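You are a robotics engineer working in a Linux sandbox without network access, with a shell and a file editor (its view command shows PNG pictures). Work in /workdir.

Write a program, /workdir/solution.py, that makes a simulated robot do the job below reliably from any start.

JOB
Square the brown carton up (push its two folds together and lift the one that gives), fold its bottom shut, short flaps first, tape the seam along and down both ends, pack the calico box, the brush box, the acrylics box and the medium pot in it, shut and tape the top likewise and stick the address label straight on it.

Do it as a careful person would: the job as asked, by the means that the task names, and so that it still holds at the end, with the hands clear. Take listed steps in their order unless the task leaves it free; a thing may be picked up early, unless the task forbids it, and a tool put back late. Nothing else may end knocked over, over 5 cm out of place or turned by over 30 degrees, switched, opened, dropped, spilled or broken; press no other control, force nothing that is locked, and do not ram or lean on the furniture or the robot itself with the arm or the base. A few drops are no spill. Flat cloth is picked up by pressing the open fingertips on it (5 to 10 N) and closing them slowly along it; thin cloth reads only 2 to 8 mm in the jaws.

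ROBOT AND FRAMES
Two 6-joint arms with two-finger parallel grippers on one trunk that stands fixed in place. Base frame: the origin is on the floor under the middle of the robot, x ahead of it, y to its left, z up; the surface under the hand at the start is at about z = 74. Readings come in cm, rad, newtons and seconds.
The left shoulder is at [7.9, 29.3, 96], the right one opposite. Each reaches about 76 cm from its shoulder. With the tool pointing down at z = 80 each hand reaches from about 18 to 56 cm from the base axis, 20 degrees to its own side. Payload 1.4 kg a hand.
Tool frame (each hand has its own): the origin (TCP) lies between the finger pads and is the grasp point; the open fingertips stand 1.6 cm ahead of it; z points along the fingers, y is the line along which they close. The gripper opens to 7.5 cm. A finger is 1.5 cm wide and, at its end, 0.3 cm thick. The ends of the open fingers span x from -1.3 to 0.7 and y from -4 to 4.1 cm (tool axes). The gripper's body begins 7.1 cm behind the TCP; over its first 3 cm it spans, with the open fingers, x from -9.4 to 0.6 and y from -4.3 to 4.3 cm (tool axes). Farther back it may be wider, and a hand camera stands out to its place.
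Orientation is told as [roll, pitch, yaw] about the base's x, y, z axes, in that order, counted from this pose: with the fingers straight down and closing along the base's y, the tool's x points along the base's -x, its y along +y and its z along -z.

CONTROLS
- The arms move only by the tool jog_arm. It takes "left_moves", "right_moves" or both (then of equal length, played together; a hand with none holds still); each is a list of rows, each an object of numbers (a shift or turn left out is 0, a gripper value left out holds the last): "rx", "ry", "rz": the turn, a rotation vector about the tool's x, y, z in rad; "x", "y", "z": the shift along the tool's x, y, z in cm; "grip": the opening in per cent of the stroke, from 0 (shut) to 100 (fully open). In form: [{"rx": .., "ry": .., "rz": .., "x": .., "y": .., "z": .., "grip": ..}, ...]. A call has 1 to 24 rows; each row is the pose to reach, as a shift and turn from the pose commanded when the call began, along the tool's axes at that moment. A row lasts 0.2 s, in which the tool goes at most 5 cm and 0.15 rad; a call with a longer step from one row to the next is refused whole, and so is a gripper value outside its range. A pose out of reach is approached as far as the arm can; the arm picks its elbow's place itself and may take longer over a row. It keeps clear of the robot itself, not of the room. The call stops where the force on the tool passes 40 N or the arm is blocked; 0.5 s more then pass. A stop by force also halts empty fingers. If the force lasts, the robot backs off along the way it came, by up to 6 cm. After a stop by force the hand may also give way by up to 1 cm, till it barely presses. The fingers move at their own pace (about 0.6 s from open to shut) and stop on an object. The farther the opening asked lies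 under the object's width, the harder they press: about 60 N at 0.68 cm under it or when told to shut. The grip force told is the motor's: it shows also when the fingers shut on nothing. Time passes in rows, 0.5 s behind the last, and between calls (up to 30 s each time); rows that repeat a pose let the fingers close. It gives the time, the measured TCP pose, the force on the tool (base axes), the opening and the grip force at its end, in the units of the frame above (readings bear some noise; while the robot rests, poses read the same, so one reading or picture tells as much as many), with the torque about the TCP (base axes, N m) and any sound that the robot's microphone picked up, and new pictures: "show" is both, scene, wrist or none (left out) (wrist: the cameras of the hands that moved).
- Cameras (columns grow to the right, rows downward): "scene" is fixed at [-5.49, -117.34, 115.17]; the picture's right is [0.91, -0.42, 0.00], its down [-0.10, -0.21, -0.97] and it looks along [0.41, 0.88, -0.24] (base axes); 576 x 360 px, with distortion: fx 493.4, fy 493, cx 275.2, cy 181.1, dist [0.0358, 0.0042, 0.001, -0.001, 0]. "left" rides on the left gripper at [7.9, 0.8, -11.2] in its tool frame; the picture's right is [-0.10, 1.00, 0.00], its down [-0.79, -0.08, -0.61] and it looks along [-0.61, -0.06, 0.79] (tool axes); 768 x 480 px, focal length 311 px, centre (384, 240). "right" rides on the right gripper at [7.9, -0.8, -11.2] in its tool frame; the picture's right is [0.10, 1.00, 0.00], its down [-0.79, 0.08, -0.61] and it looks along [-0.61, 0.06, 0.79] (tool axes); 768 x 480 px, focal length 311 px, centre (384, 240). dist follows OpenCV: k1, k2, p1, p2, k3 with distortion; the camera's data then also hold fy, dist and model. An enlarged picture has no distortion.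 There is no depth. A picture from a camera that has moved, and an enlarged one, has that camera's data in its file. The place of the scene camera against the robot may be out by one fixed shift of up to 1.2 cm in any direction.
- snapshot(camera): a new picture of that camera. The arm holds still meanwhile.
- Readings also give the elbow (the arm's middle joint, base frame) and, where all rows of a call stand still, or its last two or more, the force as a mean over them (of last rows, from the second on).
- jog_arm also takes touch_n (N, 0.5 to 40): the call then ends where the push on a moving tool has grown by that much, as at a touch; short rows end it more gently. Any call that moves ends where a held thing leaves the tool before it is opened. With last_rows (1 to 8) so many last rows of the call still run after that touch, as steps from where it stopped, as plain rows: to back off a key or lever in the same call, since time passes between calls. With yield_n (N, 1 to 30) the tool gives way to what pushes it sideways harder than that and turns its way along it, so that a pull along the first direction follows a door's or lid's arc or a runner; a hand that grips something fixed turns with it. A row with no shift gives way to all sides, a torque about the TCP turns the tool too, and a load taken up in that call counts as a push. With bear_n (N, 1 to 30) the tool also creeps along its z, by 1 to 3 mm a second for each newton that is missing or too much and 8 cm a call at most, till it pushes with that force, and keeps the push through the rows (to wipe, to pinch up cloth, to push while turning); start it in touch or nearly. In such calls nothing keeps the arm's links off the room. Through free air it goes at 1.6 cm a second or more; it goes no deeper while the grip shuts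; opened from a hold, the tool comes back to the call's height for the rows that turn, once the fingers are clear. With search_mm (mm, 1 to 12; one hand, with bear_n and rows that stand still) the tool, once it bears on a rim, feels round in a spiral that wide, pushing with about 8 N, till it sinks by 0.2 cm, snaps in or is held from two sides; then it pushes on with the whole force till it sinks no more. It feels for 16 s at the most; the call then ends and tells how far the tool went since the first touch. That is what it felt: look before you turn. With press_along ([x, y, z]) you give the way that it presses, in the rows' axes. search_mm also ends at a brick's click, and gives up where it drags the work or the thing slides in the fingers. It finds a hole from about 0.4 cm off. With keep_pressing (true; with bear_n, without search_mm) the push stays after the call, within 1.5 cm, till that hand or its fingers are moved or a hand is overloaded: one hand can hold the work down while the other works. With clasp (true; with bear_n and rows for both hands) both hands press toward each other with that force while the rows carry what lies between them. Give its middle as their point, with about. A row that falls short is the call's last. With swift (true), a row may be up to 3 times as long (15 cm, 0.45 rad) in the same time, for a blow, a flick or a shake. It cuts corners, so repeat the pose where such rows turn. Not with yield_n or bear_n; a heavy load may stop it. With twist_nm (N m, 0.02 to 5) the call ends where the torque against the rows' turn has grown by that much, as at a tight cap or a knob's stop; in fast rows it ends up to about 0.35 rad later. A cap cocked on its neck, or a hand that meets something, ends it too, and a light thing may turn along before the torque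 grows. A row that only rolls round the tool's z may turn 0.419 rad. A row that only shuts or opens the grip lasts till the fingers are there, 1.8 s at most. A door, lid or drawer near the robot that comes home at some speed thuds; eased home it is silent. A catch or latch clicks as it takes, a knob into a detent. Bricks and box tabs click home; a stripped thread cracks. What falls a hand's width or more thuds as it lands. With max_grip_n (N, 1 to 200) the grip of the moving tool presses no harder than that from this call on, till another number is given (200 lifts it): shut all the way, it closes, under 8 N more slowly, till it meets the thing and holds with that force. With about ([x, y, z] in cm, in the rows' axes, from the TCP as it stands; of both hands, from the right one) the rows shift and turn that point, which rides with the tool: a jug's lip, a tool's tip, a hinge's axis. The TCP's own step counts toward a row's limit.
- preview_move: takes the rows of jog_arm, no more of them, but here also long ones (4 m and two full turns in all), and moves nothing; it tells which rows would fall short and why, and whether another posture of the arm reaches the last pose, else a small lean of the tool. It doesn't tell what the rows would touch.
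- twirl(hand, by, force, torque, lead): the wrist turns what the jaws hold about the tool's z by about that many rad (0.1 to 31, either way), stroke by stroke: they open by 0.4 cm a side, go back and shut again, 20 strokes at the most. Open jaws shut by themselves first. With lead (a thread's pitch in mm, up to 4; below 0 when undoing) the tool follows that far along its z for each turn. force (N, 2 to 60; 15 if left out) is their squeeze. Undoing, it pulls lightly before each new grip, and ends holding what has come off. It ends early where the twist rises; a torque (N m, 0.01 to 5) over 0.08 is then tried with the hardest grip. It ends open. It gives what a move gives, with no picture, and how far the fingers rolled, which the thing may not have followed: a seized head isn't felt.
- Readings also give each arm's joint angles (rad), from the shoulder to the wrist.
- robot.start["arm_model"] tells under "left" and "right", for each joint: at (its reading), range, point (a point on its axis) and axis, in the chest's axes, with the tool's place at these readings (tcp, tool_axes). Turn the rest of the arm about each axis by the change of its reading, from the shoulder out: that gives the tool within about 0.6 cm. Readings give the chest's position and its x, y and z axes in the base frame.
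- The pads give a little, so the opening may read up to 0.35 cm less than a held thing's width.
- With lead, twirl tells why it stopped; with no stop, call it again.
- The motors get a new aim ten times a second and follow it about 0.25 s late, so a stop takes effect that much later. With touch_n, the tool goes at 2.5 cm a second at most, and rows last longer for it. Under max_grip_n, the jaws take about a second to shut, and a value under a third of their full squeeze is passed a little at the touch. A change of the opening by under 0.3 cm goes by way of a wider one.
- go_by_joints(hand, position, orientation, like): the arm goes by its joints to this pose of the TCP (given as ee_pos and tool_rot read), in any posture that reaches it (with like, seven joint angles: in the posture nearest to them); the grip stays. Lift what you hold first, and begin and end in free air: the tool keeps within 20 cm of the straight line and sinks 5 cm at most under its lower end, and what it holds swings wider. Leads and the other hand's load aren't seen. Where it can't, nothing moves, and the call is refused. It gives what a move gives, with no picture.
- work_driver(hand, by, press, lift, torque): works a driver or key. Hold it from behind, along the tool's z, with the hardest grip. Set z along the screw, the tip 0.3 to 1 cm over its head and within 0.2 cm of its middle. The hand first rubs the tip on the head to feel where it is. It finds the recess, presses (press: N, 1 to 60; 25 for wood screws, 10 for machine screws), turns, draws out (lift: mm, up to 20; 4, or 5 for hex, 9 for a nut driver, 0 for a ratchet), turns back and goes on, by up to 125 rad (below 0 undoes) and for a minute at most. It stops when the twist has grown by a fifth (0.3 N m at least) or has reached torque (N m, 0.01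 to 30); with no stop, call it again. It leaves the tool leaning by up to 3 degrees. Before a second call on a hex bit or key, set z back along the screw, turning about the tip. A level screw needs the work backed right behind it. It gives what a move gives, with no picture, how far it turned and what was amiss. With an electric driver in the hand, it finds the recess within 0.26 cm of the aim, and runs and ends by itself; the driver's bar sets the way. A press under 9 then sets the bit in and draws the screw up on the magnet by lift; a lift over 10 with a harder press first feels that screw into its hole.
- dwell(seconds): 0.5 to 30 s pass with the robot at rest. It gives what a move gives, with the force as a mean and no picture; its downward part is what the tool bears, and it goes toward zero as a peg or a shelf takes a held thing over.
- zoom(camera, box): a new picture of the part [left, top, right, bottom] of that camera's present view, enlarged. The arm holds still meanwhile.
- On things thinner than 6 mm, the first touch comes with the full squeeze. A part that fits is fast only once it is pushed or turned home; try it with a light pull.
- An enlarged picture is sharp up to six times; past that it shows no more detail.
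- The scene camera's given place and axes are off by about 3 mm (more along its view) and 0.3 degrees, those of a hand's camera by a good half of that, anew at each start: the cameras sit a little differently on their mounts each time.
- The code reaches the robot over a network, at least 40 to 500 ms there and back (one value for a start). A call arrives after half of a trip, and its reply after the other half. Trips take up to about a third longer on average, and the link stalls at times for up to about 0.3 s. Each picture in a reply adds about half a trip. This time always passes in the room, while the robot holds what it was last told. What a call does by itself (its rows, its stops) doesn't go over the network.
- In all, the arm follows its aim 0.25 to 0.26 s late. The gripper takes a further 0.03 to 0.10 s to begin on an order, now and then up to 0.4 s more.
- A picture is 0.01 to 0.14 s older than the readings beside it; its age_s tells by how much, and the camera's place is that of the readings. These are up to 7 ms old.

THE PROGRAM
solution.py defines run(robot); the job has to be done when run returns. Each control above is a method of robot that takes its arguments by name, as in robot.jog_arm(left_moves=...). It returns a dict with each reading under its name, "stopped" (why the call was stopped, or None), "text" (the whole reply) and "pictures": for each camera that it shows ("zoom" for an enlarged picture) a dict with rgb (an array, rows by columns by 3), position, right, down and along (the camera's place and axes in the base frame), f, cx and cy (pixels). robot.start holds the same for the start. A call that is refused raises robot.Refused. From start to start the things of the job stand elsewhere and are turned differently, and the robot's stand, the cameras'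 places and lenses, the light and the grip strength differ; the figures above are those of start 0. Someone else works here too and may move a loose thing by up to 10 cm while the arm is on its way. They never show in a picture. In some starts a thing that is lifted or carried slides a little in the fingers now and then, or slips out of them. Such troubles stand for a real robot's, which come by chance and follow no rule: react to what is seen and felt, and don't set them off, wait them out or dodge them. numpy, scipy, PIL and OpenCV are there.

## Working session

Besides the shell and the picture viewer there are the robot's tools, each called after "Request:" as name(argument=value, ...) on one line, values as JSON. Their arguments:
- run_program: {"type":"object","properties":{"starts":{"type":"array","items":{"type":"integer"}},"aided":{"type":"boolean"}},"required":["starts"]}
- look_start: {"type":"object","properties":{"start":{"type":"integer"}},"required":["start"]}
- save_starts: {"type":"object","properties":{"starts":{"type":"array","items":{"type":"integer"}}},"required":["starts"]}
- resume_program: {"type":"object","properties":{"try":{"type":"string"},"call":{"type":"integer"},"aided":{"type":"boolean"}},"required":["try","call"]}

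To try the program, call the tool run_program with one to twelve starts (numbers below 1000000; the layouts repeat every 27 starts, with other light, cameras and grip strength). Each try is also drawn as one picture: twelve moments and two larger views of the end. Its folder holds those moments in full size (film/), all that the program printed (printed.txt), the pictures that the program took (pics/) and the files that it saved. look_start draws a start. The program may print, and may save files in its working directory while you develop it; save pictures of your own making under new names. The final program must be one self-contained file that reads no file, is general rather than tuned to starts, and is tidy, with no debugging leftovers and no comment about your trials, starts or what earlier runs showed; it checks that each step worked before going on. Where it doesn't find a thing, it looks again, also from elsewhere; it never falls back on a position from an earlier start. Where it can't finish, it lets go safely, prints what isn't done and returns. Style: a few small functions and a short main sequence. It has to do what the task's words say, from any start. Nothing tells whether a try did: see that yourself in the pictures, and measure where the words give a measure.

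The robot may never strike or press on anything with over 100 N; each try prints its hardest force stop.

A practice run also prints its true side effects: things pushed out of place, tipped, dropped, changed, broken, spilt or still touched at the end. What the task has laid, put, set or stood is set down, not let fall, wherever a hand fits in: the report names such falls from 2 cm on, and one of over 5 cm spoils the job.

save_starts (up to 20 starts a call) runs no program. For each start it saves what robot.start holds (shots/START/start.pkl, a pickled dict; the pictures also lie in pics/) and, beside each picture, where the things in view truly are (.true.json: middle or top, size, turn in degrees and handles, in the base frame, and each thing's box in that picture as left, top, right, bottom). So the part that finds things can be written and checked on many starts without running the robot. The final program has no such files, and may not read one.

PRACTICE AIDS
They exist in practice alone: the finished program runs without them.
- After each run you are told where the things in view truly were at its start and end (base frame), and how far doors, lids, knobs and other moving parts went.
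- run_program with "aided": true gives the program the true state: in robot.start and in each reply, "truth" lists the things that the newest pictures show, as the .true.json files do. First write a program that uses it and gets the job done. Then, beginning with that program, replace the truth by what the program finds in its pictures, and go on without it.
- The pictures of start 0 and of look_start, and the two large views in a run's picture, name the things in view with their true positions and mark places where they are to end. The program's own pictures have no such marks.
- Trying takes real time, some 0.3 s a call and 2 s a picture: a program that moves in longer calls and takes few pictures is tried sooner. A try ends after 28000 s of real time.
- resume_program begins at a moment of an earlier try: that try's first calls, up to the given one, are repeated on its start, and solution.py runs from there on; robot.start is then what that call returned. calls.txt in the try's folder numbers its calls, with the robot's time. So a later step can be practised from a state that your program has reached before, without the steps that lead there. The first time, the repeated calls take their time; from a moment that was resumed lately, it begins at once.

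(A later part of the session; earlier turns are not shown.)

```bash
cd /workdir && cat src/j_main.py src/z_dev.py exp/refold.py exp/common.py; cat go mk
```

```text
# ---------------------------------------------------------------- the job

JOB = {'make room': make_room,
       'square the carton up': square_up,
       'fold and tape its bottom': lambda bench: close_carton(bench, BOTTOM_UP),
       'turn it over': turn_over,
       'pack the goods': pack_goods,
       'fold and tape its top': lambda bench: close_carton(bench, UPRIGHT),
       'stick the label on': stick_label}


def persevere(bench, step):
    """Do a step; after a mishap, free the hands, look again and go on. Tells whether it got done."""
    for attempt in range(6):
        try:
            if attempt:
                bench.locate(bench.carton, bench.carton.forms(), looks=2)
            step(bench)
            return True
        except Unfinished as mishap:
            print(f'Mishap: {mishap}.'); note_mishap()
            free_hands(bench)
    return False


def run(robot):
    undone = list(JOB)
    try:
        bench = Bench(Rig(robot))
        while undone and persevere(bench, JOB[undone[0]]):
            undone.pop(0)
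        if not persevere(bench, put_gun_back):
            undone.append('put the tape gun back')
        bench.travel(**PARK)
    except (Unfinished, robot.Refused) as trouble:
        print(f'Stopped: {trouble}.')
    print(f'Not done: {", ".join(undone)}.' if undone else 'The carton is packed, taped and labelled.')


# ================================================================ DEV HARNESS
import pickle, os, traceback, time
np.set_printoptions(precision=1, suppress=True, linewidth=220)
_out = None
def print(*a):
    global _out
    if _out is None: _out = open('out.txt', 'a')
    _out.write(' '.join(str(x) for x in a) + '\n'); _out.flush()
class Rec:
    def __init__(s, robot, n=0):
        s.__dict__.update(r=robot, n=n, start=robot.start, Refused=robot.Refused, truth={}, t=robot.start.get('time', 0), log=[], fresh=set())
        s.note(robot.start)
    def note(s, r):
        s.fresh = set()
        for t in r.get('truth', []):
            k = t['name'].replace('brown carton ', ''); s.truth[k] = t; s.fresh.add(k)
        s.t = r.get('time', s.t)
    def __getattr__(s, k):
        if k.startswith('__'): raise AttributeError(k)
        def call(**kw):
            s.n += 1
            r = getattr(s.r, k)(**kw); s.note(r)
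            s.log.append((s.n, k, {a: b for a, b in r.items() if a not in ('pictures', 'text')}))
            extra = [l for l in r.get('text', '').split('\n') if not l.startswith(('time', 'left_', 'right_', 'chest', 'left joints', 'right joints', 'stops so')) and 'it has an f' not in l and l]
            extra = [re.sub('; the commanded.*|, approached as far as the arm can| .the readings are.*|the arm w(as|ould) ', '', l) for l in extra if not l.startswith('stopped in') or 'left the tool' not in l]
            if extra and k != 'snapshot': print(f'   [{s.n}] !!', ' / '.join(extra)[:200])
            return r
        return call
G = {}
def _v(a, k=1): return ','.join(f'{x:.{k}f}' for x in a).replace('-0.0', '0').replace('0.', '.') if np.abs(a).max() < 10 else ','.join(f'{x:.{k}f}' for x in a)
def state():
    R = G['rec']; T = R.truth; b = G['S'].get('bench'); o = ''
    f = lambda k: f"{T[k]['now']:.0f}" if k in R.fresh else '?'
    if not T or not b: return o
    tv = true_values(b.carton)
    if tv is not None: o += f"C{_v(apply(inv(b.carton.pose), [*tv[:2], 0])[:2])} y{wrap(tv[2] - b.carton.values[2]):.0f} "
    if 'brown carton' in R.fresh: o += f"t{T['brown carton']['tilt']} "
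    o += 'W' + f('left wall' if 'left wall' in R.fresh else 'right wall')
    e = {1: 'bottom', 3: 'top'}.get(b.carton.stance)
    if e: o += ' F ' + ' '.join(f(f'{k} {e} flap') for k in (('right', 'back', 'left', 'front') if e != 'top' else ('right', 'front', 'left', 'back')))
    return o
def say(tag, *hands):
    R = G['rec']; rig = G['rig']; o = f'[{R.n}] {tag}'
    for h in hands:
        a = rig.arms[{'l': 'left', 'r': 'right'}.get(h, h)]; g = a.fk(a.goal)
        b = G['S'].get('bench'); C = b.carton.pose[:3, :3] if b else np.eye(3)
        o += f" {h[0]} d{_v((apply(a.pose, a.tip) - apply(g, a.tip)) @ C)} F{_v(a.felt() @ C, 0)}"
    st = state(); a, _, b = st.partition('W'); print(o, '|', a.replace(' t90 ', '').replace(' t0 ', ''), 'W' + b if b != G.get('lastW') else ''); G['lastW'] = b
def shot(tag, at=None, r=22, cams=()):
    R = G['rec']
    if at is not None:
        v = G['scene']; u = v.project(at); s = r * v.K[0, 0] / np.linalg.norm(np.array(at) - v.T[:3, 3]); s = min(s, 287)
        x, y = np.clip(u[0], s, 576 - s), np.clip(u[1], s / 1.6, 360 - s / 1.6)
        p = R.zoom(camera='scene', box=[float(b) for b in (x - s, y - s / 1.6, x + s, y + s / 1.6)])['pictures']['zoom']
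        keep(tag + '_s', View(p))
    for c in cams: keep(tag + '_' + c[0], G['rig'].look({'l': 'left', 'r': 'right', 's': 'scene'}.get(c, c)))
def keep(tag, view):
    R = G['rec']; os.makedirs('v', exist_ok=True)
    cv2.imwrite(f'v/{R.n:03d}_{tag}.jpg', view.rgb[:, :, ::-1], [1, 95])
    d = dict(view.__dict__); d['arm'] = None; d['hand'] = view.arm.hand if view.arm else None; d['truth'] = {k: R.truth[k] for k in R.fresh}
    d['poses'] = {h: a.pose for h, a in G['rig'].arms.items()}; d['joints'] = {h: a.joints for h, a in G['rig'].arms.items()}; d['widths'] = {h: a.width for h, a in G['rig'].arms.items()}
    d['rgb'] = cv2.imencode('.png', view.rgb)[1]; d['free'] = cv2.imencode('.png', view.free)[1]
    d = {k: v for k, v in d.items() if not k.startswith('_')}
    pickle.dump(d, open(f'v/{R.n:03d}_{tag}.pkl', 'wb'))
class _P(pickle.Pickler):
    def persistent_id(s, o):
        if o is G['rig']: return 'rig'
        if isinstance(o, type) and globals().get(o.__name__) is o and o.__module__ == Thing.__module__: return o.__name__
class _U(pickle.Unpickler):
    def persistent_load(s, k): return G.get('rig') if k == 'rig' else globals()[k]
def checkpoint(name):
    import io
    R = G['rec']; rig = G['rig']; b = io.BytesIO(); _P(b).dump(G['S'])
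    if any(a.load for a in rig.arms.values()) or os.path.exists(f'ck_{name}.pkl'): return
    pickle.dump(dict(n=R.n, arms={h: a.__dict__ for h, a in rig.arms.items()}, S=b.getvalue(), truth=R.truth, start=G['start'], name=name), open(f'ck_{name}.pkl', 'wb'))
    print(f'== checkpoint {name} at call {R.n}, {R.t:.0f} s, real {time.time()-G["t0"]:.0f}')
def true_values(th):
    R = G['rec']; T = R.truth; k = {'stuck label': 'address label', 'tape gun': 'red tape gun', 'carton': 'brown carton'}.get(th.name, th.name)
    if th.name != 'carton':
        if k not in R.fresh: return None
        return np.r_[T[k]['centre'][:2], th.values[2] + wrap(T[k]['yaw'] + 90 * ('label' in k) - th.values[2], th.symmetry)]
    if 'right wall' not in R.fresh or 'left wall' not in R.fresh:
        if 'brown carton' in R.fresh and th.stance % 2:
            yaw = th.values[2] + wrap(T['brown carton']['yaw'] - th.values[2], 180)
            return np.r_[np.array(T['brown carton']['centre'][:2]) + 7.68 * (2 - th.stance) * toward(yaw + 90, 0)[:2], yaw, 90]
    for a, b in (('left wall', 'right wall'),):
        if a in R.fresh and b in R.fresh:
            p, q = np.array(T[a]['centre']), np.array(T[b]['centre'])
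            return np.r_[(p + q)[:2] / 2, heading(q - p), T[a]['now']]
def _hook(cls):
    f = cls.find
    def find(th, views, reach, *a):
        k = dict(flaps=getattr(th, 'stance', 0) % 2)
        if G.get('dry') and len(views) < 8: return True
        t = time.process_time(); ok = f(th, views, reach, *a); tv = true_values(th)
        if len(views) < 8: views[-1].info = th.name, th.values.copy(), getattr(th, 'stance', ''), ok; keep('f' + th.name[:3], views[-1])
        if len(views) < 8 or not ok: print(f"[{G['rec'].n}] find {th.name[:6]} {'' if ok else 'FAILED'} s{G['support']:.2f} {_v(th.values[:4])} {_v(th.values[4:8], 0) if k.get('flaps') else ''}", '' if tv is None else f'err {_v(th.values[:len(tv)] - tv)}', state().split('W')[-1] if k.get('flaps') else '')
        return ok
    cls.find = find
_hook(Thing); _hook(Carton)
def _accept(th, fits, least=.6, f=Thing.accept): G['support'] = max(s for v, s in fits); return f(th, fits, least)
Thing.accept = _accept
def _survey(rig, f=survey):
    V = f(rig)
    for i, v in enumerate(V): keep(f'sv{i:02d}', v)
    return V
survey = _survey
def _check(arm, f=Arm.check_load):
    if not G.get('dry'): f(arm)
Arm.check_load = _check
class Abort(Exception): pass
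def note_mishap():
    import sys
    e = sys.exc_info()[1]; print(f"   at [{G['rec'].n}]", '>'.join(f.name for f in traceback.extract_tb(e.__traceback__)[1:] if f.name not in ('<lambda>', 'require', 'run_joints', 'play')))
    shot('mishap', [45, -15, 80], 40); G['mis'] = G.get('mis', 0) + 1
    if G['mis'] > G.get('patience', 9) or G.get('dry'): raise Abort()
def run(robot):
    import io, glob
    G['t0'] = time.time(); cv2.setNumThreads(1); ck = None
    if RESUME:
        cks = [pickle.load(open(f, 'rb')) for f in glob.glob(RESUME)]
        ck = min(cks, key=lambda c: sum(np.abs(c['arms'][h]['motors'] - np.delete(robot.start[h + '_joint angles'], 2)).sum() for h in HANDS) + abs(c['start']['pictures']['scene']['f'] - robot.start.get('pictures', {}).get('scene', c['start']['pictures']['scene'])['f']))
    G['rec'] = R = Rec(robot, ck['n'] if ck else 0)
    G['start'] = R.start = ck['start'] if ck else robot.start
    G['rig'] = rig = Rig(R); G['scene'] = View(R.start['pictures']['scene']); G['S'] = {}
    if ck:
        for h, d in ck['arms'].items(): rig.arms[h].__dict__.update(d)
        R.truth = {**ck['truth'], **R.truth}; G['S'] = _U(io.BytesIO(ck['S'])).load(); G['from'] = ck['name']
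    try:
        experiment(rig, G['S'])
    except Exception as e:
        print('EXC', repr(e), ' > '.join(f'{f.name}:{f.lineno}' for f in traceback.extract_tb(e.__traceback__)[1:]))
    print(f'end {R.n} calls {R.t:.0f} s real {time.time()-G["t0"]:.0f} cpu {time.process_time():.0f}')
    pickle.dump(R.log, open('log.pkl', 'wb'))
def experiment(rig,S):
    if G['from'].startswith('fold'):
        b=S['bench']; b.carton.creased=b.carton.stance; free_hands(b); b.locate(b.carton,b.carton.forms(),looks=2); G['from']='stand'+G['from'][-1]
    steps(rig,S,{'1':'bottom','3':'top'}[G['from'][-1]])
def TR(k): return G['rec'].truth[k]
def flat_frame():
    # origin: on the table under the front wall's middle; x away from the robot, y to the left
    t=TR('front bottom flap'); c=np.array(TR('brown carton')['centre']); p=np.array(TR('back wall')['pivot'])
    y=unit((c-p)*[1,1,0]); return pose([c[0],c[1],74],np.c_[np.cross(y,[0,0,1]),y,[0,0,1]])
def tipF(arm,F,own=TIP): return apply(inv(F)@arm.pose,own).round(2).tolist()
def cam_at(arm,eye,target):
    best=None
    for a in range(0,360,20):
        z=unit(np.subtract(target,eye)); x=unit(np.cross(z,[np.cos(np.radians(a)),np.sin(np.radians(a)),0]))
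        T=pose(eye,np.c_[x,np.cross(z,x),z])@turn('x',-24)@inv(arm.camera); q,room=arm.ik(T)
        low=apply(T,[[0,4,1.6],[0,-4,1.6],[-9.4,5,-7],[-9.4,-5,-7]])
        if low[:,2].min()<82: room-=5
        if best is None or room>best[0]: best=room,T
    print('room',best[0]); return best[1]
def zoomw(tag,arm,at,s=112):
    v=View(G['start']['pictures'][arm.hand],arm); u=v.project(at); u=np.clip(u,[s,s/1.6],[768-s,480-s/1.6])
    p=G['rec'].zoom(camera=arm.hand,box=[float(b) for b in (u[0]-s,u[1]-s/1.6,u[0]+s,u[1]+s/1.6)])['pictures']['zoom']; keep(tag,View(p,arm))
def spit(c,psi): return shift(*c)@turn('z',psi)@turn('y',90)   # z along the axis, x down
def truthK(end='bottom'):
    T=G['rec'].truth; R=G['rec']
    p={k:np.array(T[f'{k} {end} flap']['pivot']) for k in('left','right','front','back')}; stale=[k for k in p if f'{k} {end} flap' not in R.fresh]
    if stale: print('stale',stale)
    c=(p['left']+p['right'])/2; h=wrap(heading(p['right']-p['left'])+45,180)-45; print('C',c,round(h)); return shift(*c[:2],74)@turn('z',h)
dirn=lambda h,p:(turn('z',h)@turn('y',p))[:3,0]
def onflap(a,r,o): s,c=np.sin(np.radians(a)),np.cos(np.radians(a)); return -r*s+o*c, r*c+o*s
ROLLER=np.array([14.15,-5.05,2.75])
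def gunC(x,z,th,y=0): return shift(x,y,z)@turn('y',-th)@pose([0,0,0],np.array([[0,0,-1],[1,0,0],[0,-1,0]]).T)@shift(*-ROLLER)
def gun_truth(): t=TR('red tape gun'); return shift(*t['centre'][:2],74)@turn('z',t['yaw'])
def others():
    R=G['rec']
    for k in R.fresh:
        if 'tape' in k: print('   ',k,{a:b for a,b in R.truth[k].items() if a not in('name','box')})
def roller(C,held):
    R=G['rig'].right; T=inv(C)@R.pose@held; p=apply(T,ROLLER); x=T[:3,0]; z=T[:3,2]
    return f'roller {p} th {np.degrees(np.arctan2(x[0],-x[2])):.0f} axis yaw {np.degrees(np.arcsin(z[0])):.0f} tilt {np.degrees(np.arcsin(z[2])):.0f} felt {R.felt()@C[:3,:3]}'
def inhand(th,h='right'):
    R=G['rec']
    if th.name not in R.fresh: return '?'
    t=R.truth[th.name]; return _v(apply(inv(G['rig'].arms[h].pose),t['centre']))+f" tilt {t['tilt']}"
def rest_of_close(bench):
    take_gun(bench); run_tape(bench); put_down(bench, bench.rig.right, bench.gun.values); require(taped(bench), 'tape')
def steps(rig,S,upto='end'):
    names=['cal','room','square','bottom','over','pack','top','label','back','end']; F=[None,*JOB.values(),put_gun_back,lambda b:b.travel(**PARK)]
    at=G.get('from')
    if at is None: S['bench']=Bench(rig); checkpoint('cal'); at='cal'
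    b=S['bench']
    if 'stand' in b.__dict__: b.site=b.__dict__.pop('stand')
    b.carton.__dict__.setdefault('jammed',False); b.carton.__dict__.setdefault('creased',{'fold1':1,'bottom':1,'fold3':3,'top':3,'label':3}.get(at))
    for t in [b.gun]+b.goods: t.__dict__.setdefault('widths',2.3 if t is b.gun else t.size[1:]-.1)
    if at in('fold1','fold3'):
        i=names.index({'fold1':'bottom','fold3':'top'}[at]); todo=[rest_of_close]; F[i]=lambda b,f=F[i]:(todo.pop() if todo else f)(b)
    at={'stand1':'square','fold1':'square','stand3':'pack','fold3':'pack'}.get(at,at)
    for i in range(names.index(at)+1,names.index(upto)+1):
        if not persevere(b,F[i]): return print('GAVE UP',names[i])
        checkpoint(names[i])
#!/bin/bash
# usage: ./go upto [checkpoint [nodry]]
cd /workdir; echo "def experiment(rig,S): steps(rig,S,'$1')" > exp/go.py; shift; ./mk exp/go.py "$@"
#!/bin/bash
# usage: ./mk exp/file.py [checkpoint.pkl]
cd /workdir
{ echo "import os; os.environ['OPENBLAS_NUM_THREADS']='1'"; cat $(ls src/[a-y]_*.py) src/z_dev.py exp/common.py $1; if [ -n "$2" ]; then echo "RESUME='/workdir/$2'"; else echo "RESUME=None"; fi; } > solution.py
python3 -m py_compile solution.py; date +%T
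[ -n "$2" ] && [ -z "$3" ] && python3 tools/dry.py
true
```

```bash
cd /workdir && cat src/a_core.py
```

```text
import contextlib
import copy
import itertools
import re

import cv2
import numpy as np
from scipy import sparse
from scipy.optimize import least_squares
from scipy.sparse.csgraph import connected_components
from scipy.spatial.transform import Rotation

HANDS = ('left', 'right')
TABLE = 74.0

# ---------------------------------------------------------------- geometry


def turn(axis, degrees):
    """The pose that turns about x, y or z."""
    i, j = {'x': (1, 2), 'y': (2, 0), 'z': (0, 1)}[axis]
    c, s = np.cos(np.radians(degrees)), np.sin(np.radians(degrees))
    T = np.eye(4)
    T[i, i], T[i, j], T[j, i], T[j, j] = c, -s, s, c
    return T


def shift(x=0.0, y=0.0, z=0.0):
    T = np.eye(4)
    T[:3, 3] = x, y, z
    return T


def pose(position, R):
    T = shift(*position)
    T[:3, :3] = R
    return T


def inv(T):
    return pose(-T[:3, :3].T @ T[:3, 3], T[:3, :3].T)


def apply(T, points):
    return np.asarray(points, float) @ T[:3, :3].T + T[:3, 3]


def unit(v):
    return np.asarray(v, float) / np.linalg.norm(v, axis=-1, keepdims=True)


def rotvec(R):
    return Rotation.from_matrix(R[:3, :3]).as_rotvec()


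def matrix(vector):
    return cv2.Rodrigues(np.asarray(vector, float))[0]


def blend(A, B, s):
    return pose(A[:3, 3] * (1 - s) + B[:3, 3] * s, matrix(s * rotvec(B @ inv(A))) @ A[:3, :3])


def gap(A, B):
    """Distance (cm) and angle (degrees) between two poses."""
    cosine = (np.trace(A[:3, :3].T @ B[:3, :3]) - 1) / 2
    return np.linalg.norm(A[:3, 3] - B[:3, 3]), np.degrees(np.arccos(np.clip(cosine, -1, 1)))


def close(A, B, distance, angle):
    return np.all(np.less(gap(A, B), (distance, angle)))


def wrap(degrees, period=360.0):
    return (degrees + period / 2) % period - period / 2


def heading(v):
    return np.degrees(np.arctan2(v[1], v[0]))


def toward(bearing, dip):
    return (turn('z', bearing) @ turn('y', dip))[:3, 0]


def on_table(x, y, bearing):
    return shift(x, y, TABLE) @ turn('z', bearing)


def lattice(*axes):
    return np.stack(np.meshgrid(*axes, indexing='ij'), -1).reshape(-1, len(axes)).astype(float)


# ---------------------------------------------------------------- the arms

LIMITS = np.array([[-2.583, 3.019], [-1.536, 2.059], [0.56, 3.054],
                   [-1.536, 1.536], [0.035, 3.107], [-2.059, 2.059]])
FRICTION = np.radians([0.35, 1.1, 0.96, 0.83, 0.72, 0.62])  # how far each motor trails its aim
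PLAY = np.radians([0.36, 0.1, 0.06, 0.38, 0.36, 0.87])      # how far each link can trail its motor
LEAD = FRICTION + PLAY * np.tanh(FRICTION / 0.01)
STIFFNESS = np.array([8000, 8000, 8000, 1000, 1000, 1000])  # N cm per rad
TIP = np.array([-0.3, 0.0, 1.6])
EDGE = np.array([0.55, 0.0, 1.6])                           # the end of the fingers' straight edge
DOWN = turn('y', 180)
FREE = np.zeros(3)
UP = np.array([0.0, 0.0, 1.0])
PARK = {'left': [-0.3, -0.5, 1.85, 1.2, 1.57, 0], 'right': [-0.45, -0.35, 1.85, 1.2, 1.57, 0]}


def hull(width):
    """Points on the outside of a hand with its jaws so far open."""
    finger = [[x, width / 2 + y, z] for back, y, z in ((-1, 0.3, 1.6), (-2.9, 0.8, -2), (-6, 1.4, -4.5), (-9.4, 2.1, -7))
              for x in (back, back / 2, 0.6)]
    return np.r_[finger, np.multiply(finger, [1, -1, 1]), lattice((-9.4, -4.4, 0.6), (-4.4, 0, 4.4), (-7.1, -10)),
                 lattice((5, 9.6), (-1.9, 1.9), (-10.4, -12.9)), lattice((-8, -1), (-3.5, 3.5), (-14, -19))]


class Unfinished(Exception):
    """A step of the job has not worked."""


def require(condition, trouble):
    if not condition:
        raise Unfinished(trouble)


class Arm:
    """One arm's kinematics and what is known of its state."""

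    def __init__(self, hand, start):
        self.hand, self.side = hand, 1 if hand == 'right' else -1
        self.base = np.array([6.0, -30.0 * self.side, 96.0])
        self.offset, self.drift = np.zeros(6), np.zeros(3)
        self.hold(None)
        self.read(start)
        self.sent, self.astray = self.motors, False
        self.relax()
        view = start['pictures'][hand]
        axes = Rotation.from_matrix(np.array([view['right'], view['down'], view['along']]).T)
        self.camera = inv(self.fk(self.motors)) @ pose(view['position'], axes.as_matrix())
        self.grey = np.median(view['rgb'][380:450, 250:500], axis=(0, 1))   # the gripper's own colour

    def read(self, reply):
        self.motors = np.delete(reply[self.hand + '_joint angles'], 2)
        self.width = reply[self.hand + '_gripper_width']
        self.force = np.array(reply[self.hand + '_wrist_force'])

    def hold(self, thing, grasp=None):
        self.load, self.grasp, self.tip = thing, grasp, TIP

    def check_load(self):
        thing = self.load
        if thing and np.abs(self.width - thing.widths).min() > 0.6:
            thing.values = np.r_[(self.pose @ inv(self.grasp))[:2, 3], thing.values[2]]
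            self.hold(None)
            raise Unfinished(f'the {thing.name} is not in the fingers')

    def relax(self):
        """Aim at where the arm is."""
        self.aim, self.goal = self.motors, self.joints
        self.lead, self.bias, self.give = np.zeros((3, 6))
        self.push = np.zeros(3)

    def row(self, aim, width):
        step = inv(self.fk(self.sent)) @ self.fk(aim)
        row = dict(zip(('x', 'y', 'z', 'rx', 'ry', 'rz'), map(float, np.r_[step[:3, 3], rotvec(step)])))
        return row if width is None else dict(row, grip=float(np.clip(width / 0.075, 0, 100)))

    @property
    def joints(self):
        """The true joint angles: the motors', their zero errors and the gears' play."""
        return self.motors + self.offset + PLAY * np.tanh((self.motors - self.sent) / 0.01)

    @property
    def pose(self):
        return self.fk(self.joints)

    @property
    def lag(self):
        return gap(self.pose, self.fk(self.goal))[0]

    def bracing(self, way, share=0.6):
        """Stages in which the hand stays and meets a share of the other hand's sideways push along a way."""
        return [(self.fk(self.goal), self.push * UP - [share, share, 0] * push) for _, push in way]

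    def chain(self, q):
        """The tool's pose, and a point on and the direction of each joint's axis."""
        d, s = np.degrees(q), self.side
        links = [shift(*self.base + self.drift) @ turn('z', s * d[0]), shift(2) @ turn('y', d[1]),
                 shift(z=26.4) @ turn('y', d[2]), shift(-6, 0, 24.5) @ turn('y', d[3]),
                 shift(z=7.4) @ turn('x', s * (d[4] - 90)), turn('z', s * d[5])]
        frames = np.array(list(itertools.accumulate(links, np.matmul)))
        axes = frames[range(6), :3, [2, 1, 1, 1, 0, 2]] * np.array([s, 1, 1, 1, s, s])[:, None]
        return frames[5] @ shift(4.4, 0, 16.63), frames[:, :3, 3], axes

    def fk(self, q):
        return self.chain(q)[0]

    def ik(self, T):
        """Joint angles for a pose, and the room (rad) left to the nearest limit."""
        wrist = apply(T, [-4.4, 0, -16.63]) - self.base - self.drift
        yaw = np.arctan2(wrist[1], wrist[0])
        R = (turn('z', -np.degrees(yaw)) @ T)[:3, :3]
        pitch = np.arctan2(R[0, 2], R[2, 2]) % (2 * np.pi)
        bend = -np.arcsin(np.clip(R[1, 2], -1, 1))
        roll = np.arctan2(R[1, 0], R[1, 1])
        r = np.hypot(*wrist[:2]) - 2 - 7.4 * np.sin(pitch)
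        z = wrist[2] - 7.4 * np.cos(pitch)
        upper, fore, crook = 26.4, np.hypot(24.5, 6), np.arctan2(6, 24.5)
        cosine = (r * r + z * z - upper ** 2 - fore ** 2) / (2 * upper * fore)
        elbow = np.arccos(np.clip(cosine, -1, 1))
        lift = np.arctan2(r, z) - np.arctan2(fore * np.sin(elbow), upper + fore * np.cos(elbow))
        q = np.array([self.side * yaw, lift, elbow + crook, pitch - lift - elbow - crook,
                      np.pi / 2 + self.side * bend, self.side * roll])
        motors = q - self.offset
        room = min(np.min(motors - LIMITS[:, 0]), np.min(LIMITS[:, 1] - motors))
        return q, room - 3 * max(cosine - 1, 0)

    def outline(self, T, width):
        """Points on the outside of the hand, its wrist motor and the forearm at a pose."""
        _, points, axes = self.chain(self.ik(T)[0])
        spine = np.r_[[points[4] - 6.5 * self.side * axes[4]], np.linspace(points[2], points[3], 5)]
        return np.r_[apply(T, hull(width)), np.concatenate(spine[:, None] + lattice(*[(-3, 3)] * 3))]

    def body_room(self, T):
        """How far the arm keeps from the trunk and the beam under the shoulders, truly and as its motors read."""
        x, y, z = np.r_[self.outline(T, 7.5), self.outline(self.fk(self.ik(T)[0] - self.offset), 7.5) - self.drift].T
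        return min(np.hypot(x, y).min() - 7, np.hypot(np.maximum(x - 11, 0), np.maximum(z - 90, 0)).min())

    def extent(self):
        """Points on the outside of the hand and of its load, in the tool's frame."""
        return np.r_[hull(self.width), apply(inv(self.grasp), self.load.foot())] if self.load else hull(self.width)

    def vantage(self, target, distance, slope=85, bearing=None, obstacles=()):
        """The posture in which the camera sees a point from a distance, as near to that slope as it can."""
        facing = shift(*target) @ turn('z', heading(target - self.base) if bearing is None else bearing)
        sight = self.camera @ turn('x', 15) @ turn('z', -90) @ shift(z=distance)
        options = []
        for dip, roll in itertools.product(range(20, 95, 5), (0, 45, -45, 90, -90)):
            T = facing @ turn('y', 90 + dip) @ turn('z', roll) @ inv(sight)
            q, room = self.ik(T)
            hand = apply(self.fk(self.posture(q)), hull(7.5))
            clear = min([2.5] + [thing.distance(hand) for thing in obstacles])
            options.append((300 * min(room, 0.08) + 100 * clear + 10 * min(self.body_room(T), 6) - abs(dip - slope), q))
        return max(options, key=lambda option: option[0])[1]

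    def within_reach(self, T, room=0.05):
        """A pose, turned outward about the tip as far as the reach demands."""
        tip = apply(T, self.tip)
        axis = unit(np.cross(T[:3, 2], tip - self.base))
        leans = [0] if self.ik(T)[1] > room else np.arange(0, 0.9, 0.025)
        options = {lean: pose(tip, matrix(lean * axis)) @ shift(*-tip) @ T for lean in leans}
        return options[max(leans, key=lambda lean: min(self.ik(options[lean])[1], room) - 0.5 * lean)]

    def posture(self, end):
        """The joint angles nearest to a pose, or to other joint angles, within the limits."""
        return np.clip(self.ik(self.within_reach(end))[0] if np.ndim(end) == 2 else end, *LIMITS.T + self.offset)

    def route(self, end, over):
        """Postures that take the hand and its load up to a height over the table, across and down to an end."""
        def raised(q, share=1.0):
            T, rise = self.fk(q), 0
            for _ in range(2):
                rise += max(TABLE + over - apply(self.fk(self.posture(shift(z=rise) @ T)), extent)[:, 2].min(), 0)
            return self.posture(shift(z=share * rise) @ T) if share * rise > 0 else q
        end, shares, extent = self.posture(end), (0, 0.2, 0.4, 0.7), self.extent()
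        return np.array([raised(self.goal, s) for s in shares] + [raised(q) for q in np.linspace(self.goal, end, 7)]
                        + [raised(end, s) for s in shares[::-1]])

    def stages(self, way):
        """The (pose, push) pairs of a way, from the present goal on."""
        stages = [(self.fk(self.goal), self.push)]
        for stage in way if isinstance(way, list) else [way]:
            T, push = stage if isinstance(stage, tuple) else (stage, stages[-1][1])
            stages.append((T, np.array(push, float)))
        return stages

    def aim_for(self, q, push):
        """The motors' aim that takes the joints on to q against their friction."""
        self.push = push
        give = self.strain(q)
        self.lead = np.clip(self.lead + 4 * (q - self.goal) + give - self.give, -LEAD, LEAD)
        self.goal, self.give = q, give
        aim = q - self.offset + self.lead + self.bias + give
        return np.clip(aim, LIMITS[:, 0] + 0.01, LIMITS[:, 1] - 0.01)

    def strain(self, q):
        """How far the soft joints give under the load and under the push that the tip is to exert."""
        T, points, axes = self.chain(q)
        torques = np.cross(axes, apply(T, self.tip) - points) @ self.push
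        if self.load:
            middle = apply(T @ inv(self.grasp), self.load.solids[-1].mean(0))
            torques += np.cross(axes, middle - points)[:, 2] * self.load.weight
        return torques / STIFFNESS

    def felt(self):
        """The push that the tip exerts, told by how far the joints are off their aims."""
        T, points, axes = self.chain(self.joints)
        give = np.cross(axes, apply(T, self.tip) - points) / STIFFNESS[:, None]
        extra = self.sent - self.motors - self.strain(self.joints) - self.lead * FRICTION / LEAD
        return self.push + np.linalg.lstsq(give / FRICTION[:, None], extra / FRICTION, rcond=None)[0]


class Rig:
    """Moves the hands along paths of true poses and takes pictures."""

    def __init__(self, robot):
        self.robot = robot
        self.arms = {hand: Arm(hand, robot.start) for hand in HANDS}
        self.left, self.right = self.arms['left'], self.arms['right']
        self.reply = robot.start

    def free_arms(self):
        return [arm for arm in self.arms.values() if not (arm.load or arm.push.any())]

    def play(self, aims, grips=None, **options):
        """Run rows of motor aims, with jaw widths spread over them."""
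        count = max(map(len, aims.values()))
        rows = [{hand: [aims[hand][i] if hand in aims else arm.aim, None] for hand, arm in self.arms.items()}
                for i in range(count)]
        for hand, widths in (grips or {}).items():
            widths = np.atleast_1d(widths)
            for row, s in zip(rows, np.linspace(0, 1, count)):
                row[hand][1] = np.interp(s, np.linspace(0, 1, len(widths)), widths)
        for hand, arm in self.arms.items():
            arm.aim = rows[-1][hand][0]
        interruptions = 0
        while rows:
            rows = self.subdivide(self.subdivide(rows))
            hands = [hand for hand, arm in self.arms.items() if hand in aims or np.any(arm.sent != arm.aim)]
            stopped = self.send(rows[:24], hands, **options)
            done, short = re.search(r'row (\d+)', stopped), re.search(r'short by (\d+\.?\d*)', stopped)
            rows = rows[min(int(done[1]) if done else 24, len(rows)) - ('left the tool' in stopped):]
            interruptions += min(float(short[1]) / 3, 1) if short else bool(stopped) + 3 * ('force' in stopped)
            strained = 'blocked' in stopped and (len(self.free_arms()) < 2 or 'blocked (' not in stopped)
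            require(interruptions < 10 and (strained or re.search('^$|left the tool|out of reach|force', stopped)), stopped)

    def send(self, rows, hands, **options):
        """Run rows in one call; tells what cut them short, if anything did."""
        moves = {hand + '_moves': [self.arms[hand].row(*row[hand]) for row in rows] for hand in hands}
        self.reply = self.robot.jog_arm(**moves, **options)
        stopped, short = self.reply['stopped'], re.findall('out of reach.*', self.reply['text'])
        for hand, arm in self.arms.items():
            arm.read(self.reply)
            arm.sent = arm.motors if stopped else rows[-1][hand][0]
            arm.astray = not stopped and (arm.astray or short and hand in hands)
            if arm.astray:
                self.anchor(arm)
        for arm in self.arms.values():
            arm.check_load()
        return stopped or ' '.join(short)

    def anchor(self, arm):
        """Rows that fall short leave the commanded pose unknown: make it the measured one."""
        arm.sent = arm.motors + arm.give + arm.lead / 2
        position, orientation, like = (self.reply[arm.hand + key] for key in ('_ee_pos', '_tool_rot', '_joint angles'))
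        with contextlib.suppress(self.robot.Refused):
            self.robot.go_by_joints(hand=arm.hand, position=position, orientation=orientation, like=like)
            arm.sent, arm.astray = arm.motors, False

    def subdivide(self, rows):
        """Split rows that are longer than the controller allows."""
        short, last = [], {hand: arm.sent for hand, arm in self.arms.items()}
        for row in rows:
            gaps = [gap(arm.fk(last[hand]), arm.fk(row[hand][0])) for hand, arm in self.arms.items()]
            n = int(np.max(np.array(gaps) / [4.6, 7.9])) + 1
            short += [{hand: [q + (last[hand] - q) * i / n, width] for hand, (q, width) in row.items()}
                      for i in reversed(range(n))]
            last = {hand: row[hand][0] for hand in row}
        return short

    def run_joints(self, paths, grips=None, hold=1, **options):
        aims = {hand: [self.arms[hand].aim_for(*step) for step in path] for hand, path in paths.items()}
        self.play({hand: a + a[-1:] * hold for hand, a in aims.items()}, grips, **options)

    def move(self, left=None, right=None, speed=15.0, **options):
        """Straight moves through a stage or a list of stages; two lists run in step.

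        A stage is a pose, or a pose and the push that the tip is to exert there."""
        ways = {hand: self.arms[hand].stages(way) for hand, way in zip(HANDS, (left, right)) if way is not None}
        paths = {hand: [] for hand in ways}
        for k in range(1, max(map(len, ways.values()))):
            legs = {hand: way[k - 1] + way[k] for hand, way in ways.items()}
            sizes = np.array([(*gap(A, B), np.linalg.norm(b - a)) for A, a, B, b in legs.values()])
            n = int(np.max(sizes / [0.2 * speed, min(7.0, 0.8 * speed), 2.1])) + 1
            for (hand, (A, a, B, b)), s in itertools.product(legs.items(), np.arange(1, n + 1) / n):
                paths[hand].append((self.arms[hand].posture(blend(A, B, s)), a + s * (b - a)))
        self.run_joints(paths, **options)

    def swing(self, left=None, right=None, over=0.0, **options):
        """Moves by the joints to poses or joint angles, keeping so high over the table on the way."""
        routes = {hand: self.arms[hand].route(end, over) for hand, end in zip(HANDS, (left, right)) if end is not None}
        steps = {hand: np.abs(np.diff(route, axis=0)).max(1) for hand, route in routes.items()}
        gone = {hand: np.r_[0, np.cumsum(step + np.minimum(step, 0.04))] for hand, step in steps.items()}
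        shares = np.sin(np.linspace(0, np.pi / 2, int(max(g[-1] for g in gone.values()) / 0.22) + 3)[1:]) ** 2
        paths = {hand: np.transpose([np.interp(shares * gone[hand][-1], gone[hand], joint) for joint in route.T])
                 for hand, route in routes.items()}
        for hand in paths:
            self.arms[hand].bias = np.zeros(6)
        self.run_joints({hand: [(q, FREE) for q in path] for hand, path in paths.items()}, **options)

    def settle(self, *hands, within=0.2, tries=3):
        """Correct what friction and load leave between the hands and their goals."""
        for _ in range(tries):
            aims = {}
            for hand in hands:
                arm = self.arms[hand]
                distance, angle = gap(arm.pose, arm.fk(arm.goal))
                if distance > within or angle > 6 * within:
                    miss = arm.goal - arm.joints
                    least = np.where(miss * arm.lead > 0, 0.002, 0.004)
                    miss[(np.abs(miss) < least) | (np.abs(arm.aim[:, None] - LIMITS).min(1) < 0.011)] = 0
                    arm.lead = np.where(miss * arm.lead < 0.8 * np.abs(miss) * LEAD, 0.8 * np.sign(miss) * LEAD, arm.lead)
                    arm.bias = arm.bias + 0.8 * miss
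                    aims[hand] = [arm.aim_for(arm.goal, arm.push)] * 2
            if not aims:
                return
            self.play(aims)

    def grip(self, force=200, **widths):
        self.play({hand: [self.arms[hand].aim] * 2 for hand in widths}, widths, max_grip_n=force)

    def look(self, hand):
        """A picture from a hand's camera, with the other hand masked where it presses on something."""
        view = View(self.robot.snapshot(camera=hand)['pictures'][hand], self.arms.get(hand))
        for arm in self.arms.values():
            if arm.push.any():
                points = hull(arm.width)
                paint(view.free, view.project(apply(arm.pose, points[points[:, 0] < 1])), 0)
        return view


def hand_at(point, along, camera_side, own=TIP):
    """The tool pose with its own point at a point, the fingers along one way and the camera on another side."""
    z = unit(along)
    y = unit(np.cross(z, camera_side))
    return pose(point, np.c_[np.cross(y, z), y, z]) @ shift(*-np.asarray(own))
```

```bash
cd /workdir && cat src/e_things.py src/f_bench.py
```

```text
# ---------------------------------------------------------------- the things of the job

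class Thing:
    """A rigid thing on the table: the prisms that show its colours, and its x, y and bearing."""
    weight, grip_force, slack = 1.0, 30, 1.6

    def __init__(self, name, colours, solids, symmetry=180, values=(45, -15, 0)):
        self.name, self.colours, self.solids, self.symmetry = name, colours, solids, symmetry
        self.size = np.r_[np.ptp(solids[0], axis=0)[:2], solids[0][:, 2].max()]
        self.values, self.widths = np.array(values, float), self.size[1:] - 0.1

    @property
    def pose(self):
        return on_table(*self.values[:3])

    def shape(self, values):
        return [apply(on_table(*values), solid) for solid in self.solids]

    def bulk(self):
        return self.solids

    def foot(self):
        return np.concatenate([lattice(*np.linspace(s.min(0), s.max(0), 7).T[:2], [0]) for s in self.bulk()])

    def distance(self, points):
        local = apply(inv(self.pose), points)
        return min(np.maximum(s.min(0) - 9 * UP - local, local - s.max(0)).max(-1).min() for s in self.bulk())

    def grasp(self, bearing=0, along=0, lean=0, side=0):
        """The tool's pose in the thing's frame."""
        tips = turn('z', bearing) @ shift(along, 0, max(self.size[2] - 2.7, 0.6))
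        return tips @ turn('x', side) @ turn('y', lean) @ DOWN @ shift(*-TIP)

    def styles(self):
        """The ways to grasp it, each with how awkward it is."""
        slack = min(self.size[0] / 2 - 2.2, 5)
        options = itertools.product(range(0, 360, max(self.symmetry, 20)), {slack * k / 2 for k in range(-2, 3)},
                                    range(-30, 31, 10), (0, -12, 12))
        return {style: np.abs(style) @ [0, 0.4, 0.07, 0.2] for style in options}

    def find(self, views, reach, least=0.6):
        """Search so far round its last place; tells whether it is there."""
        levels = {z for solid in self.solids for z in solid[:, 2]}
        slices = [(z, [solid[solid[:, 2] == z] for solid in self.solids if z in solid[:, 2]]) for z in levels]
        bearings = self.values[2] + wrap(np.arange(0, self.symmetry, 6), self.symmetry)
        colours = self.colours + ['card'] * (reach < 6 and 'cream' in self.colours)   # cream in the hand's shadow
        guesses = self.values, np.array(spot(views, colours, slices, self.values, reach, bearings))
        return self.accept([fit(views[-4:], colours, self.shape, guess, np.array([1, 1, 6]), 0.6)
                            for guess in guesses], least)

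    def stays(self, view):
        """Whether a close view, which shows only a part of it, still has it in its place."""
        twin = copy.copy(self)
        return twin.find([view], 5, 0.36) and close(self.pose, twin.pose, 2, 12)

    def accept(self, fits, least=0.6):
        self.hunch, support = max(fits, key=lambda found: found[1])
        if support > least:
            self.values = self.hunch
        return support > least


class Gun(Thing):
    ROLLER = np.array([14.15, -5.05, 2.75])
    weight, grip_force, slack = 4.0, 200, 3.6

    def __init__(self):
        super().__init__('tape gun', ['red'], [block((-15.35, -3.4), (-2.8, -0.6), (1.1, 4.7)),
                                              drum(3.7, 1.0, 3.6, (5.2, 5.4))], 360, (55, -45, 0))
        self.widths = 2.3

    def bulk(self):
        return [self.solids[0], drum(3.7, 1.0, 5.3, (0, 5.8)), block((6, 15.4), (-6.3, -1), (0, 5.4))]

    def grasp(self, bearing=0, along=0, lean=0, side=0):
        return shift(along - 5.5, -1.7, 2.6) @ turn('y', -lean) @ turn('z', bearing) @ DOWN

    def styles(self):
        return {(0, along, lean): abs(lean - 30) / 15 - along for along in (-0.5, -2, -4) for lean in range(20, 51, 5)}

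    @staticmethod
    def swivelled(place, by):
        """Its place after a turn about its heavy end."""
        return np.r_[apply(on_table(*place) @ shift(4) @ turn('z', by), [-4, 0, 0])[:2], place[2] + by]


class Label(Thing):
    def __init__(self):
        super().__init__('address label', ['white'], [block((-4.5, 4.5), (-3, 3), (7.42, 7.52))])

    def bulk(self):
        return self.solids + [block((-2.1, 9.7), (-6, 6), (0, 7.5))]


FAR, LEFT, NEAR, RIGHT = range(4)
FLAT, BOTTOM_UP, ON_ITS_SIDE, UPRIGHT, TIPPED_OVER = range(5)


class Carton(Thing):
    """The carton: x, y and bearing of its middle, then its form: the angles of its walls and four flaps, its stance.

    Its x runs along its length, away from the left arm. The four flaps are the bottom's till that is turned down."""

    def __init__(self):
        self.name, self.colours = 'carton', ['card', 'tape']
        self.jammed = False   # whether a short flap has met a long one
        self.creased = None   # the stance in which all four flaps have been bent in
        self.values = np.r_[45.0, -20.0, -90.0, 2.0, np.zeros(4), FLAT]

    @property
    def flaps(self):
        return self.values[4:8]

    @property
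    def stance(self):
        return round(self.values[8])

    @property
    def mouth(self):
        """The frame between the long flaps' upper hinges."""
        return self.body(self.values) @ shift(z=4.8)

    def body(self, values):
        """The frame in the middle of the walls, with its z toward the four flaps."""
        stance = round(values[8])
        height = {BOTTOM_UP: 12.4, UPRIGHT: 5.15}.get(stance, 0.35 + 7.5 * np.sin(np.radians(values[3])))
        return on_table(*values[:3]) @ shift(z=height) @ turn('x', (90, 0, 90, 0, -90)[stance])

    def axle(self, offset):
        """A level frame along its length, so far off the middle of its walls."""
        return pose(self.body(self.values)[:3, 3], self.pose[:3, :3]) @ shift(*offset)

    def form_in(self, stance):
        """Its form once it is turned into a stance."""
        if self.stance in (FLAT, stance):
            return *self.values[3:8], stance
        return 90, *[90 * (stance == BOTTOM_UP)] * 4, stance

    def forms(self):
        """The forms that it may have after a mishap."""
        if self.stance == FLAT:
            return [(walls, 0, 0, 0, 0, FLAT) for walls in (2, 25, 50, 75, 105)]
        flaps = (0, 0, 0, 0), (62, 0, 0, 0), (62, 0, 50, 0), (85, 0, 85, 30), (87, 36, 87, 50)
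        if self.creased == self.stance:
            flaps = (87, 48, 87, 52), (90, 90, 90, 90)
        return [(self.values[3], *angles, self.stance) for angles in flaps if self.stance % 2]

    def shape(self, values):
        across, solids, others = 7.5 * toward(values[3], 0), [], 90 * (round(values[8]) > BOTTOM_UP)
        for side, middle in enumerate(([11, 0, 0], across, [-11, 0, 0], -across)):
            half, rim, bearing = (11, 4.8, 90 * side) if side % 2 else (7.5, 4.45, values[3] + 90 * side - 90)
            wall = self.body(values) @ shift(*middle) @ turn('z', bearing)
            solids.append(apply(wall, block((0, 0.35), (-half, half), (-rim, rim))))
            for end, angle in ((0, values[4 + side]), (180, others)):
                hinge = wall @ turn('x', end) @ shift(z=rim) @ turn('y', -angle)
                solids.append(apply(hinge, block((0, 0.35), (0.3 - half, half - 0.3), (0, 7.5))))
        return solids

    def bulk(self):
        length, width = np.abs(7.5 * toward(self.values[3], 0)[:2]) + (11.35, 0.35)
        if self.stance % 2 == 0:
            return [block((-length, length), (-12.3, 12.3), (0, 2 * width))]
        top = self.mouth[2, 3] - TABLE + max(7.5 * np.cos(np.radians(self.flaps)).max(), 0.35)
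        return [block((-length, length), (-width, width), (0, top))]

    def find(self, views, reach, forms=()):
        """Search round its last place, in its last form and in others."""
        doubt = (3, 8) if self.stance % 2 else (8, 0.1)
        spread = np.r_[1.5, 1.5, 6, np.repeat(doubt, (1, 4)), 0.1]
        bearings, fits = self.values[2] + np.arange(-3, 3.1, 0.4) * min(reach, 15), []
        for form in (self.values[3:], *forms):
            parts = np.array(self.shape(np.r_[0, 0, 0, form])) - TABLE * UP
            place = spot(views if form[0] < 12 else views[-1:], self.colours, [(parts[..., 2].mean(), parts)],
                         self.values, reach, bearings)
            for blur in (1.8, 0.9):
                fits.append(fit(views[-4:], self.colours, self.shape, np.r_[place, form], spread, blur))
                place = fits[-1][0][:3]
        return self.accept(fits)


def goods():
    return [Thing('calico box', ['cream', 'white'], [block((-8.5, 8.5), (-2, 2), (3.5, 3.6))]),
            Thing('brush box', ['red'], [block((-8.25, 8.25), (-1.5, 1.5), (0, 2))]),
            Thing('acrylics box', ['blue'], [block((-5, 5), (-2.6, 2.6), (0, 3.4))]),
            Thing('medium pot', ['green'], [drum(0, 0, 2.2, (0, 3.8))], 6)]


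# ---------------------------------------------------------------- the bench: looking, finding room and carrying

class Bench:
    """The things on the table, and where there is room between them."""
    CORNER = np.array([0, -90, TABLE])

    def __init__(self, rig):
        views = survey(rig)
        self.rig, self.carton, self.gun, self.label, self.goods = rig, Carton(), Gun(), Label(), goods()
        self.things = [self.carton, self.gun, self.label] + self.goods
        for thing in [thing for thing in self.things if not thing.find(views, 50)]:
            self.locate(thing)
        self.gun_place = self.gun.values.copy()
        votes, seen = chart(views, ['table'], shift(*self.CORNER), (100, 150), 1)
        self.bare = np.uint8(votes > 0.3 * seen + 0.2)
        for thing in self.things:
            paint(self.bare, (apply(thing.pose, thing.foot()) - self.CORNER)[:, :2], 1)
        self.bare = cv2.erode(cv2.dilate(cv2.medianBlur(self.bare, 3), np.ones((13, 13))), np.ones((15, 15)))

    @property
    def stand(self):
        """Where the carton is to stand; its low top needs more room from the robot's body than its bottom."""
        return self.site + 2 * toward(self.site[2], 0) * (self.carton.stance > BOTTOM_UP)

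    def travel(self, left=None, right=None, jaws=(None, None)):
        """Take the hands over all things to poses or postures, and set their jaws on the way."""
        top = max(solid[:, 2].max() for thing in self.things for solid in thing.bulk())
        grips = {hand: np.repeat([arm.width, width], 2)
                 for (hand, arm), width in zip(self.rig.arms.items(), jaws) if width is not None}
        self.rig.swing(left, right, over=top + 2.5, grips=grips, hold=3)

    def visit(self, arm, end, width=7.5):
        """Take one hand somewhere, and the other out of its way."""
        ends = {other.hand: PARK[other.hand] for other in self.rig.free_arms()}
        self.travel(**{**ends, arm.hand: end}, jaws=[width if hand == arm.hand else None for hand in HANDS])

    def look_at(self, arm, *vantage):
        self.visit(arm, arm.vantage(*vantage, obstacles=self.things))
        self.view = self.rig.look(arm.hand)
        return self.view

    def locate(self, thing, *forms, looks=1, first=None):
        """Look at a thing; where it is not seen, look again from elsewhere, and then at what was most like it."""
        thing.hunch = thing.values
        for reaches in ((12, 20, 50), (50, 50)):
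            target, views = np.r_[thing.hunch[:2], TABLE + 0.7 * thing.bulk()[0][:, 2].max()], []
            arms = sorted(self.rig.free_arms(), key=lambda arm: (arm is not first) * np.linalg.norm(arm.base - target))
            for k, reach in enumerate(reaches):
                back = k + 2 * (self.rig.right not in arms)
                views.append(self.look_at(arms[-(k % 2)], target, (36, 42, 46, 48, 46)[back], (60, 50, 40, 45, 30)[back]))
                if any(thing.find(views[skipped:], reach, *forms) for skipped in range(len(views) - looks + 1)):
                    return thing.pose
        raise Unfinished(f'the {thing.name} is not to be found')

    def clearance(self, points, ignored):
        return min(thing.distance(points) for thing in self.others(ignored))

    def others(self, thing):
        return [other for other in self.things if other is not thing]

    def places(self, thing, wish, turns, others, margin=1.5, reach=30):
        """Places on the bare table that keep clear of others, the nearest to the wished one first."""
        steps = np.arange(-reach, reach + 1, 1.5)
        changes, foot = lattice(steps, steps, turns), thing.foot()
        for values in wish + changes[np.argsort(np.linalg.norm(changes * [1, 1, 0.15], axis=1))]:
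            points = apply(on_table(*values), foot)
            columns, rows = np.clip((points - self.CORNER)[:, :2].round(), 0, [99, 149]).astype(int).T
            if self.bare[rows, columns].all() and all(other.distance(points) > margin for other in others):
                yield values

    def holds(self, thing, T, arms, styles):
        """The arms and styles of grasp that can take a thing at a pose, best first, each with its cost."""
        options = []
        for arm, (style, cost) in itertools.product(arms, styles.items()):
            tool = T @ thing.grasp(*style)
            if reaches(arm, tool):
                hand = np.r_[arm.outline(tool, thing.size[1] + thing.slack), apply(tool, hull(7.5) - 9 * UP)]
                room = min(self.clearance(hand, thing), self.carton.distance(hand) - 0.8)
                cost += 8 * max(1 - room, 0) + max(6.5 - arm.body_room(tool), 0) + 0.2 * abs(arm.ik(tool)[0][5])
                options.append((cost, arm, style))
        return sorted(options, key=lambda option: option[0])

    def plan(self, thing, places):
        """An arm and a grasp that take a thing to one of the first places, or None."""
        options = self.holds(thing, thing.pose, self.rig.free_arms(), thing.styles())
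        options = [(arm, thing.grasp(*style)) for cost, arm, style in options if cost < options[0][0] + 4][:60]
        for place in itertools.islice(places, 400):
            for arm, grasp in options:
                T = on_table(*place) @ grasp
                if reaches(arm, T, 6.5) and self.clearance(arm.outline(T, thing.size[1] + 2), thing) > 1.2:
                    return arm, grasp, place
        return None


def reaches(arm, T, room=4.5):
    farther = shift(*toward(heading(T[:3, 3] - arm.base), 0) + 4 * UP)
    return (arm.ik(T)[1] > 0.05 and arm.ik(farther @ T)[1] > -0.03
            and all(arm.body_room(T @ shift(z=-back)) > room for back in (0, 9)))


def take(bench, thing, arm, grasp):
    """Grip a thing, watching it on the way down."""
    rig, hand, expected, moved = bench.rig, arm.hand, thing.pose, f'the {thing.name} is no longer where it was'
    width = thing.size[1] + thing.slack
    grasp = shift(z=max(0.5 - apply(grasp, hull(width))[:, 2].min(), 0)) @ grasp
    bench.visit(arm, arm.within_reach(expected @ grasp @ shift(z=-9), 0.2))
    require(thing.find([rig.look(hand)], 4, 0.45) and close(expected, thing.pose, 3, 12), moved)
    rig.move(**{hand: thing.pose @ grasp @ shift(z=-4)}, grips={hand: width}, hold=2)
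    rig.settle(hand, tries=2)
    require(thing is bench.gun or thing.stays(rig.look(hand)), moved)
    rig.move(**{hand: thing.pose @ grasp}, speed=5)
    rig.settle(hand, within=0.35, tries=1)
    rig.grip(thing.grip_force, **{hand: 0})
    arm.hold(thing, shift(z=arm.pose[2, 3] - TABLE - grasp[2, 3]) @ grasp)
    arm.check_load()


def lift_off(arm, height):
    """The way that eases a hand's push and raises it."""
    return [(shift(z=z) @ arm.fk(arm.goal), FREE) for z in (0, height)]


def let_go(rig, arm, slack):
    width = arm.load.size[1] + slack
    arm.hold(None)
    rig.move(**{arm.hand: (arm.fk(arm.goal), FREE)}, grips={arm.hand: [0, 0, width, width]}, hold=4)
    rig.move(**{arm.hand: lift_off(arm, 5)}, hold=0)


def put_down(bench, arm, place):
    """Carry the held thing to a place on the table, as low as the other things allow."""
    rig, thing, T = bench.rig, arm.load, on_table(*place) @ arm.grasp
    for lift in (3, 5.5, 10, 20):
        if all(bench.clearance(apply(arm.fk(q), arm.extent()), thing) > 1.6 for q in arm.route(T, lift)[4:-4]):
            break
    rig.swing(**{arm.hand: shift(z=3) @ T}, over=lift)
    rig.move(**{arm.hand: [shift(z=0.8) @ T, shift(z=0.2) @ T, (T, -(0.5 + 0.7 * thing.weight) * UP)]}, speed=8)
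    require(place is thing.values or arm.pose[2, 3] < T[2, 3] + 0.9, f'the {thing.name} does not come down')
    let_go(rig, arm, 2)
    thing.values = np.array(place)


def carry(bench, thing, places):
    """Carry a thing to the first of some places that a hand can serve; tells whether there was one."""
    if plan := bench.plan(thing, places):
        arm, grasp, place = plan
        take(bench, thing, arm, grasp)
        put_down(bench, arm, place)
        bench.locate(thing)
    return bool(plan)


def set_aside(bench, thing, kept):
    """Move a thing out of some spaces, toward the left arm."""
    bench.locate(thing)
    wish = np.r_[thing.values[:2] + 8 * unit(bench.rig.left.base[:2] - thing.values[:2]), thing.values[2]]
    require(carry(bench, thing, bench.places(thing, wish, range(-90, 91, 15), kept + bench.others(thing), 2)),
            f'the {thing.name} cannot be moved out of the way')


def free_hands(bench):
    """Draw the empty hands back and park them, then put down what is held where it came from."""
    rig = bench.rig

    def relax():
        rig.left.relax()
        rig.right.relax()

    def draw_back():
        rig.move(**{arm.hand: [arm.pose] * 4 + [shift(z=1) @ arm.pose @ shift(z=-3)] for arm in rig.free_arms()},
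                 grips={arm.hand: arm.width + 1.2 for arm in rig.free_arms()}, speed=6)

    def park():
        bench.travel(**{arm.hand: PARK[arm.hand] for arm in rig.free_arms()})

    def lay_down():
        for arm in rig.arms.values():
            if arm.load:
                put_down(bench, arm, arm.load.values)
    for step in (relax, draw_back, park, lay_down, lay_down, park):
        try:
            step()
        except Unfinished:
            relax()
```

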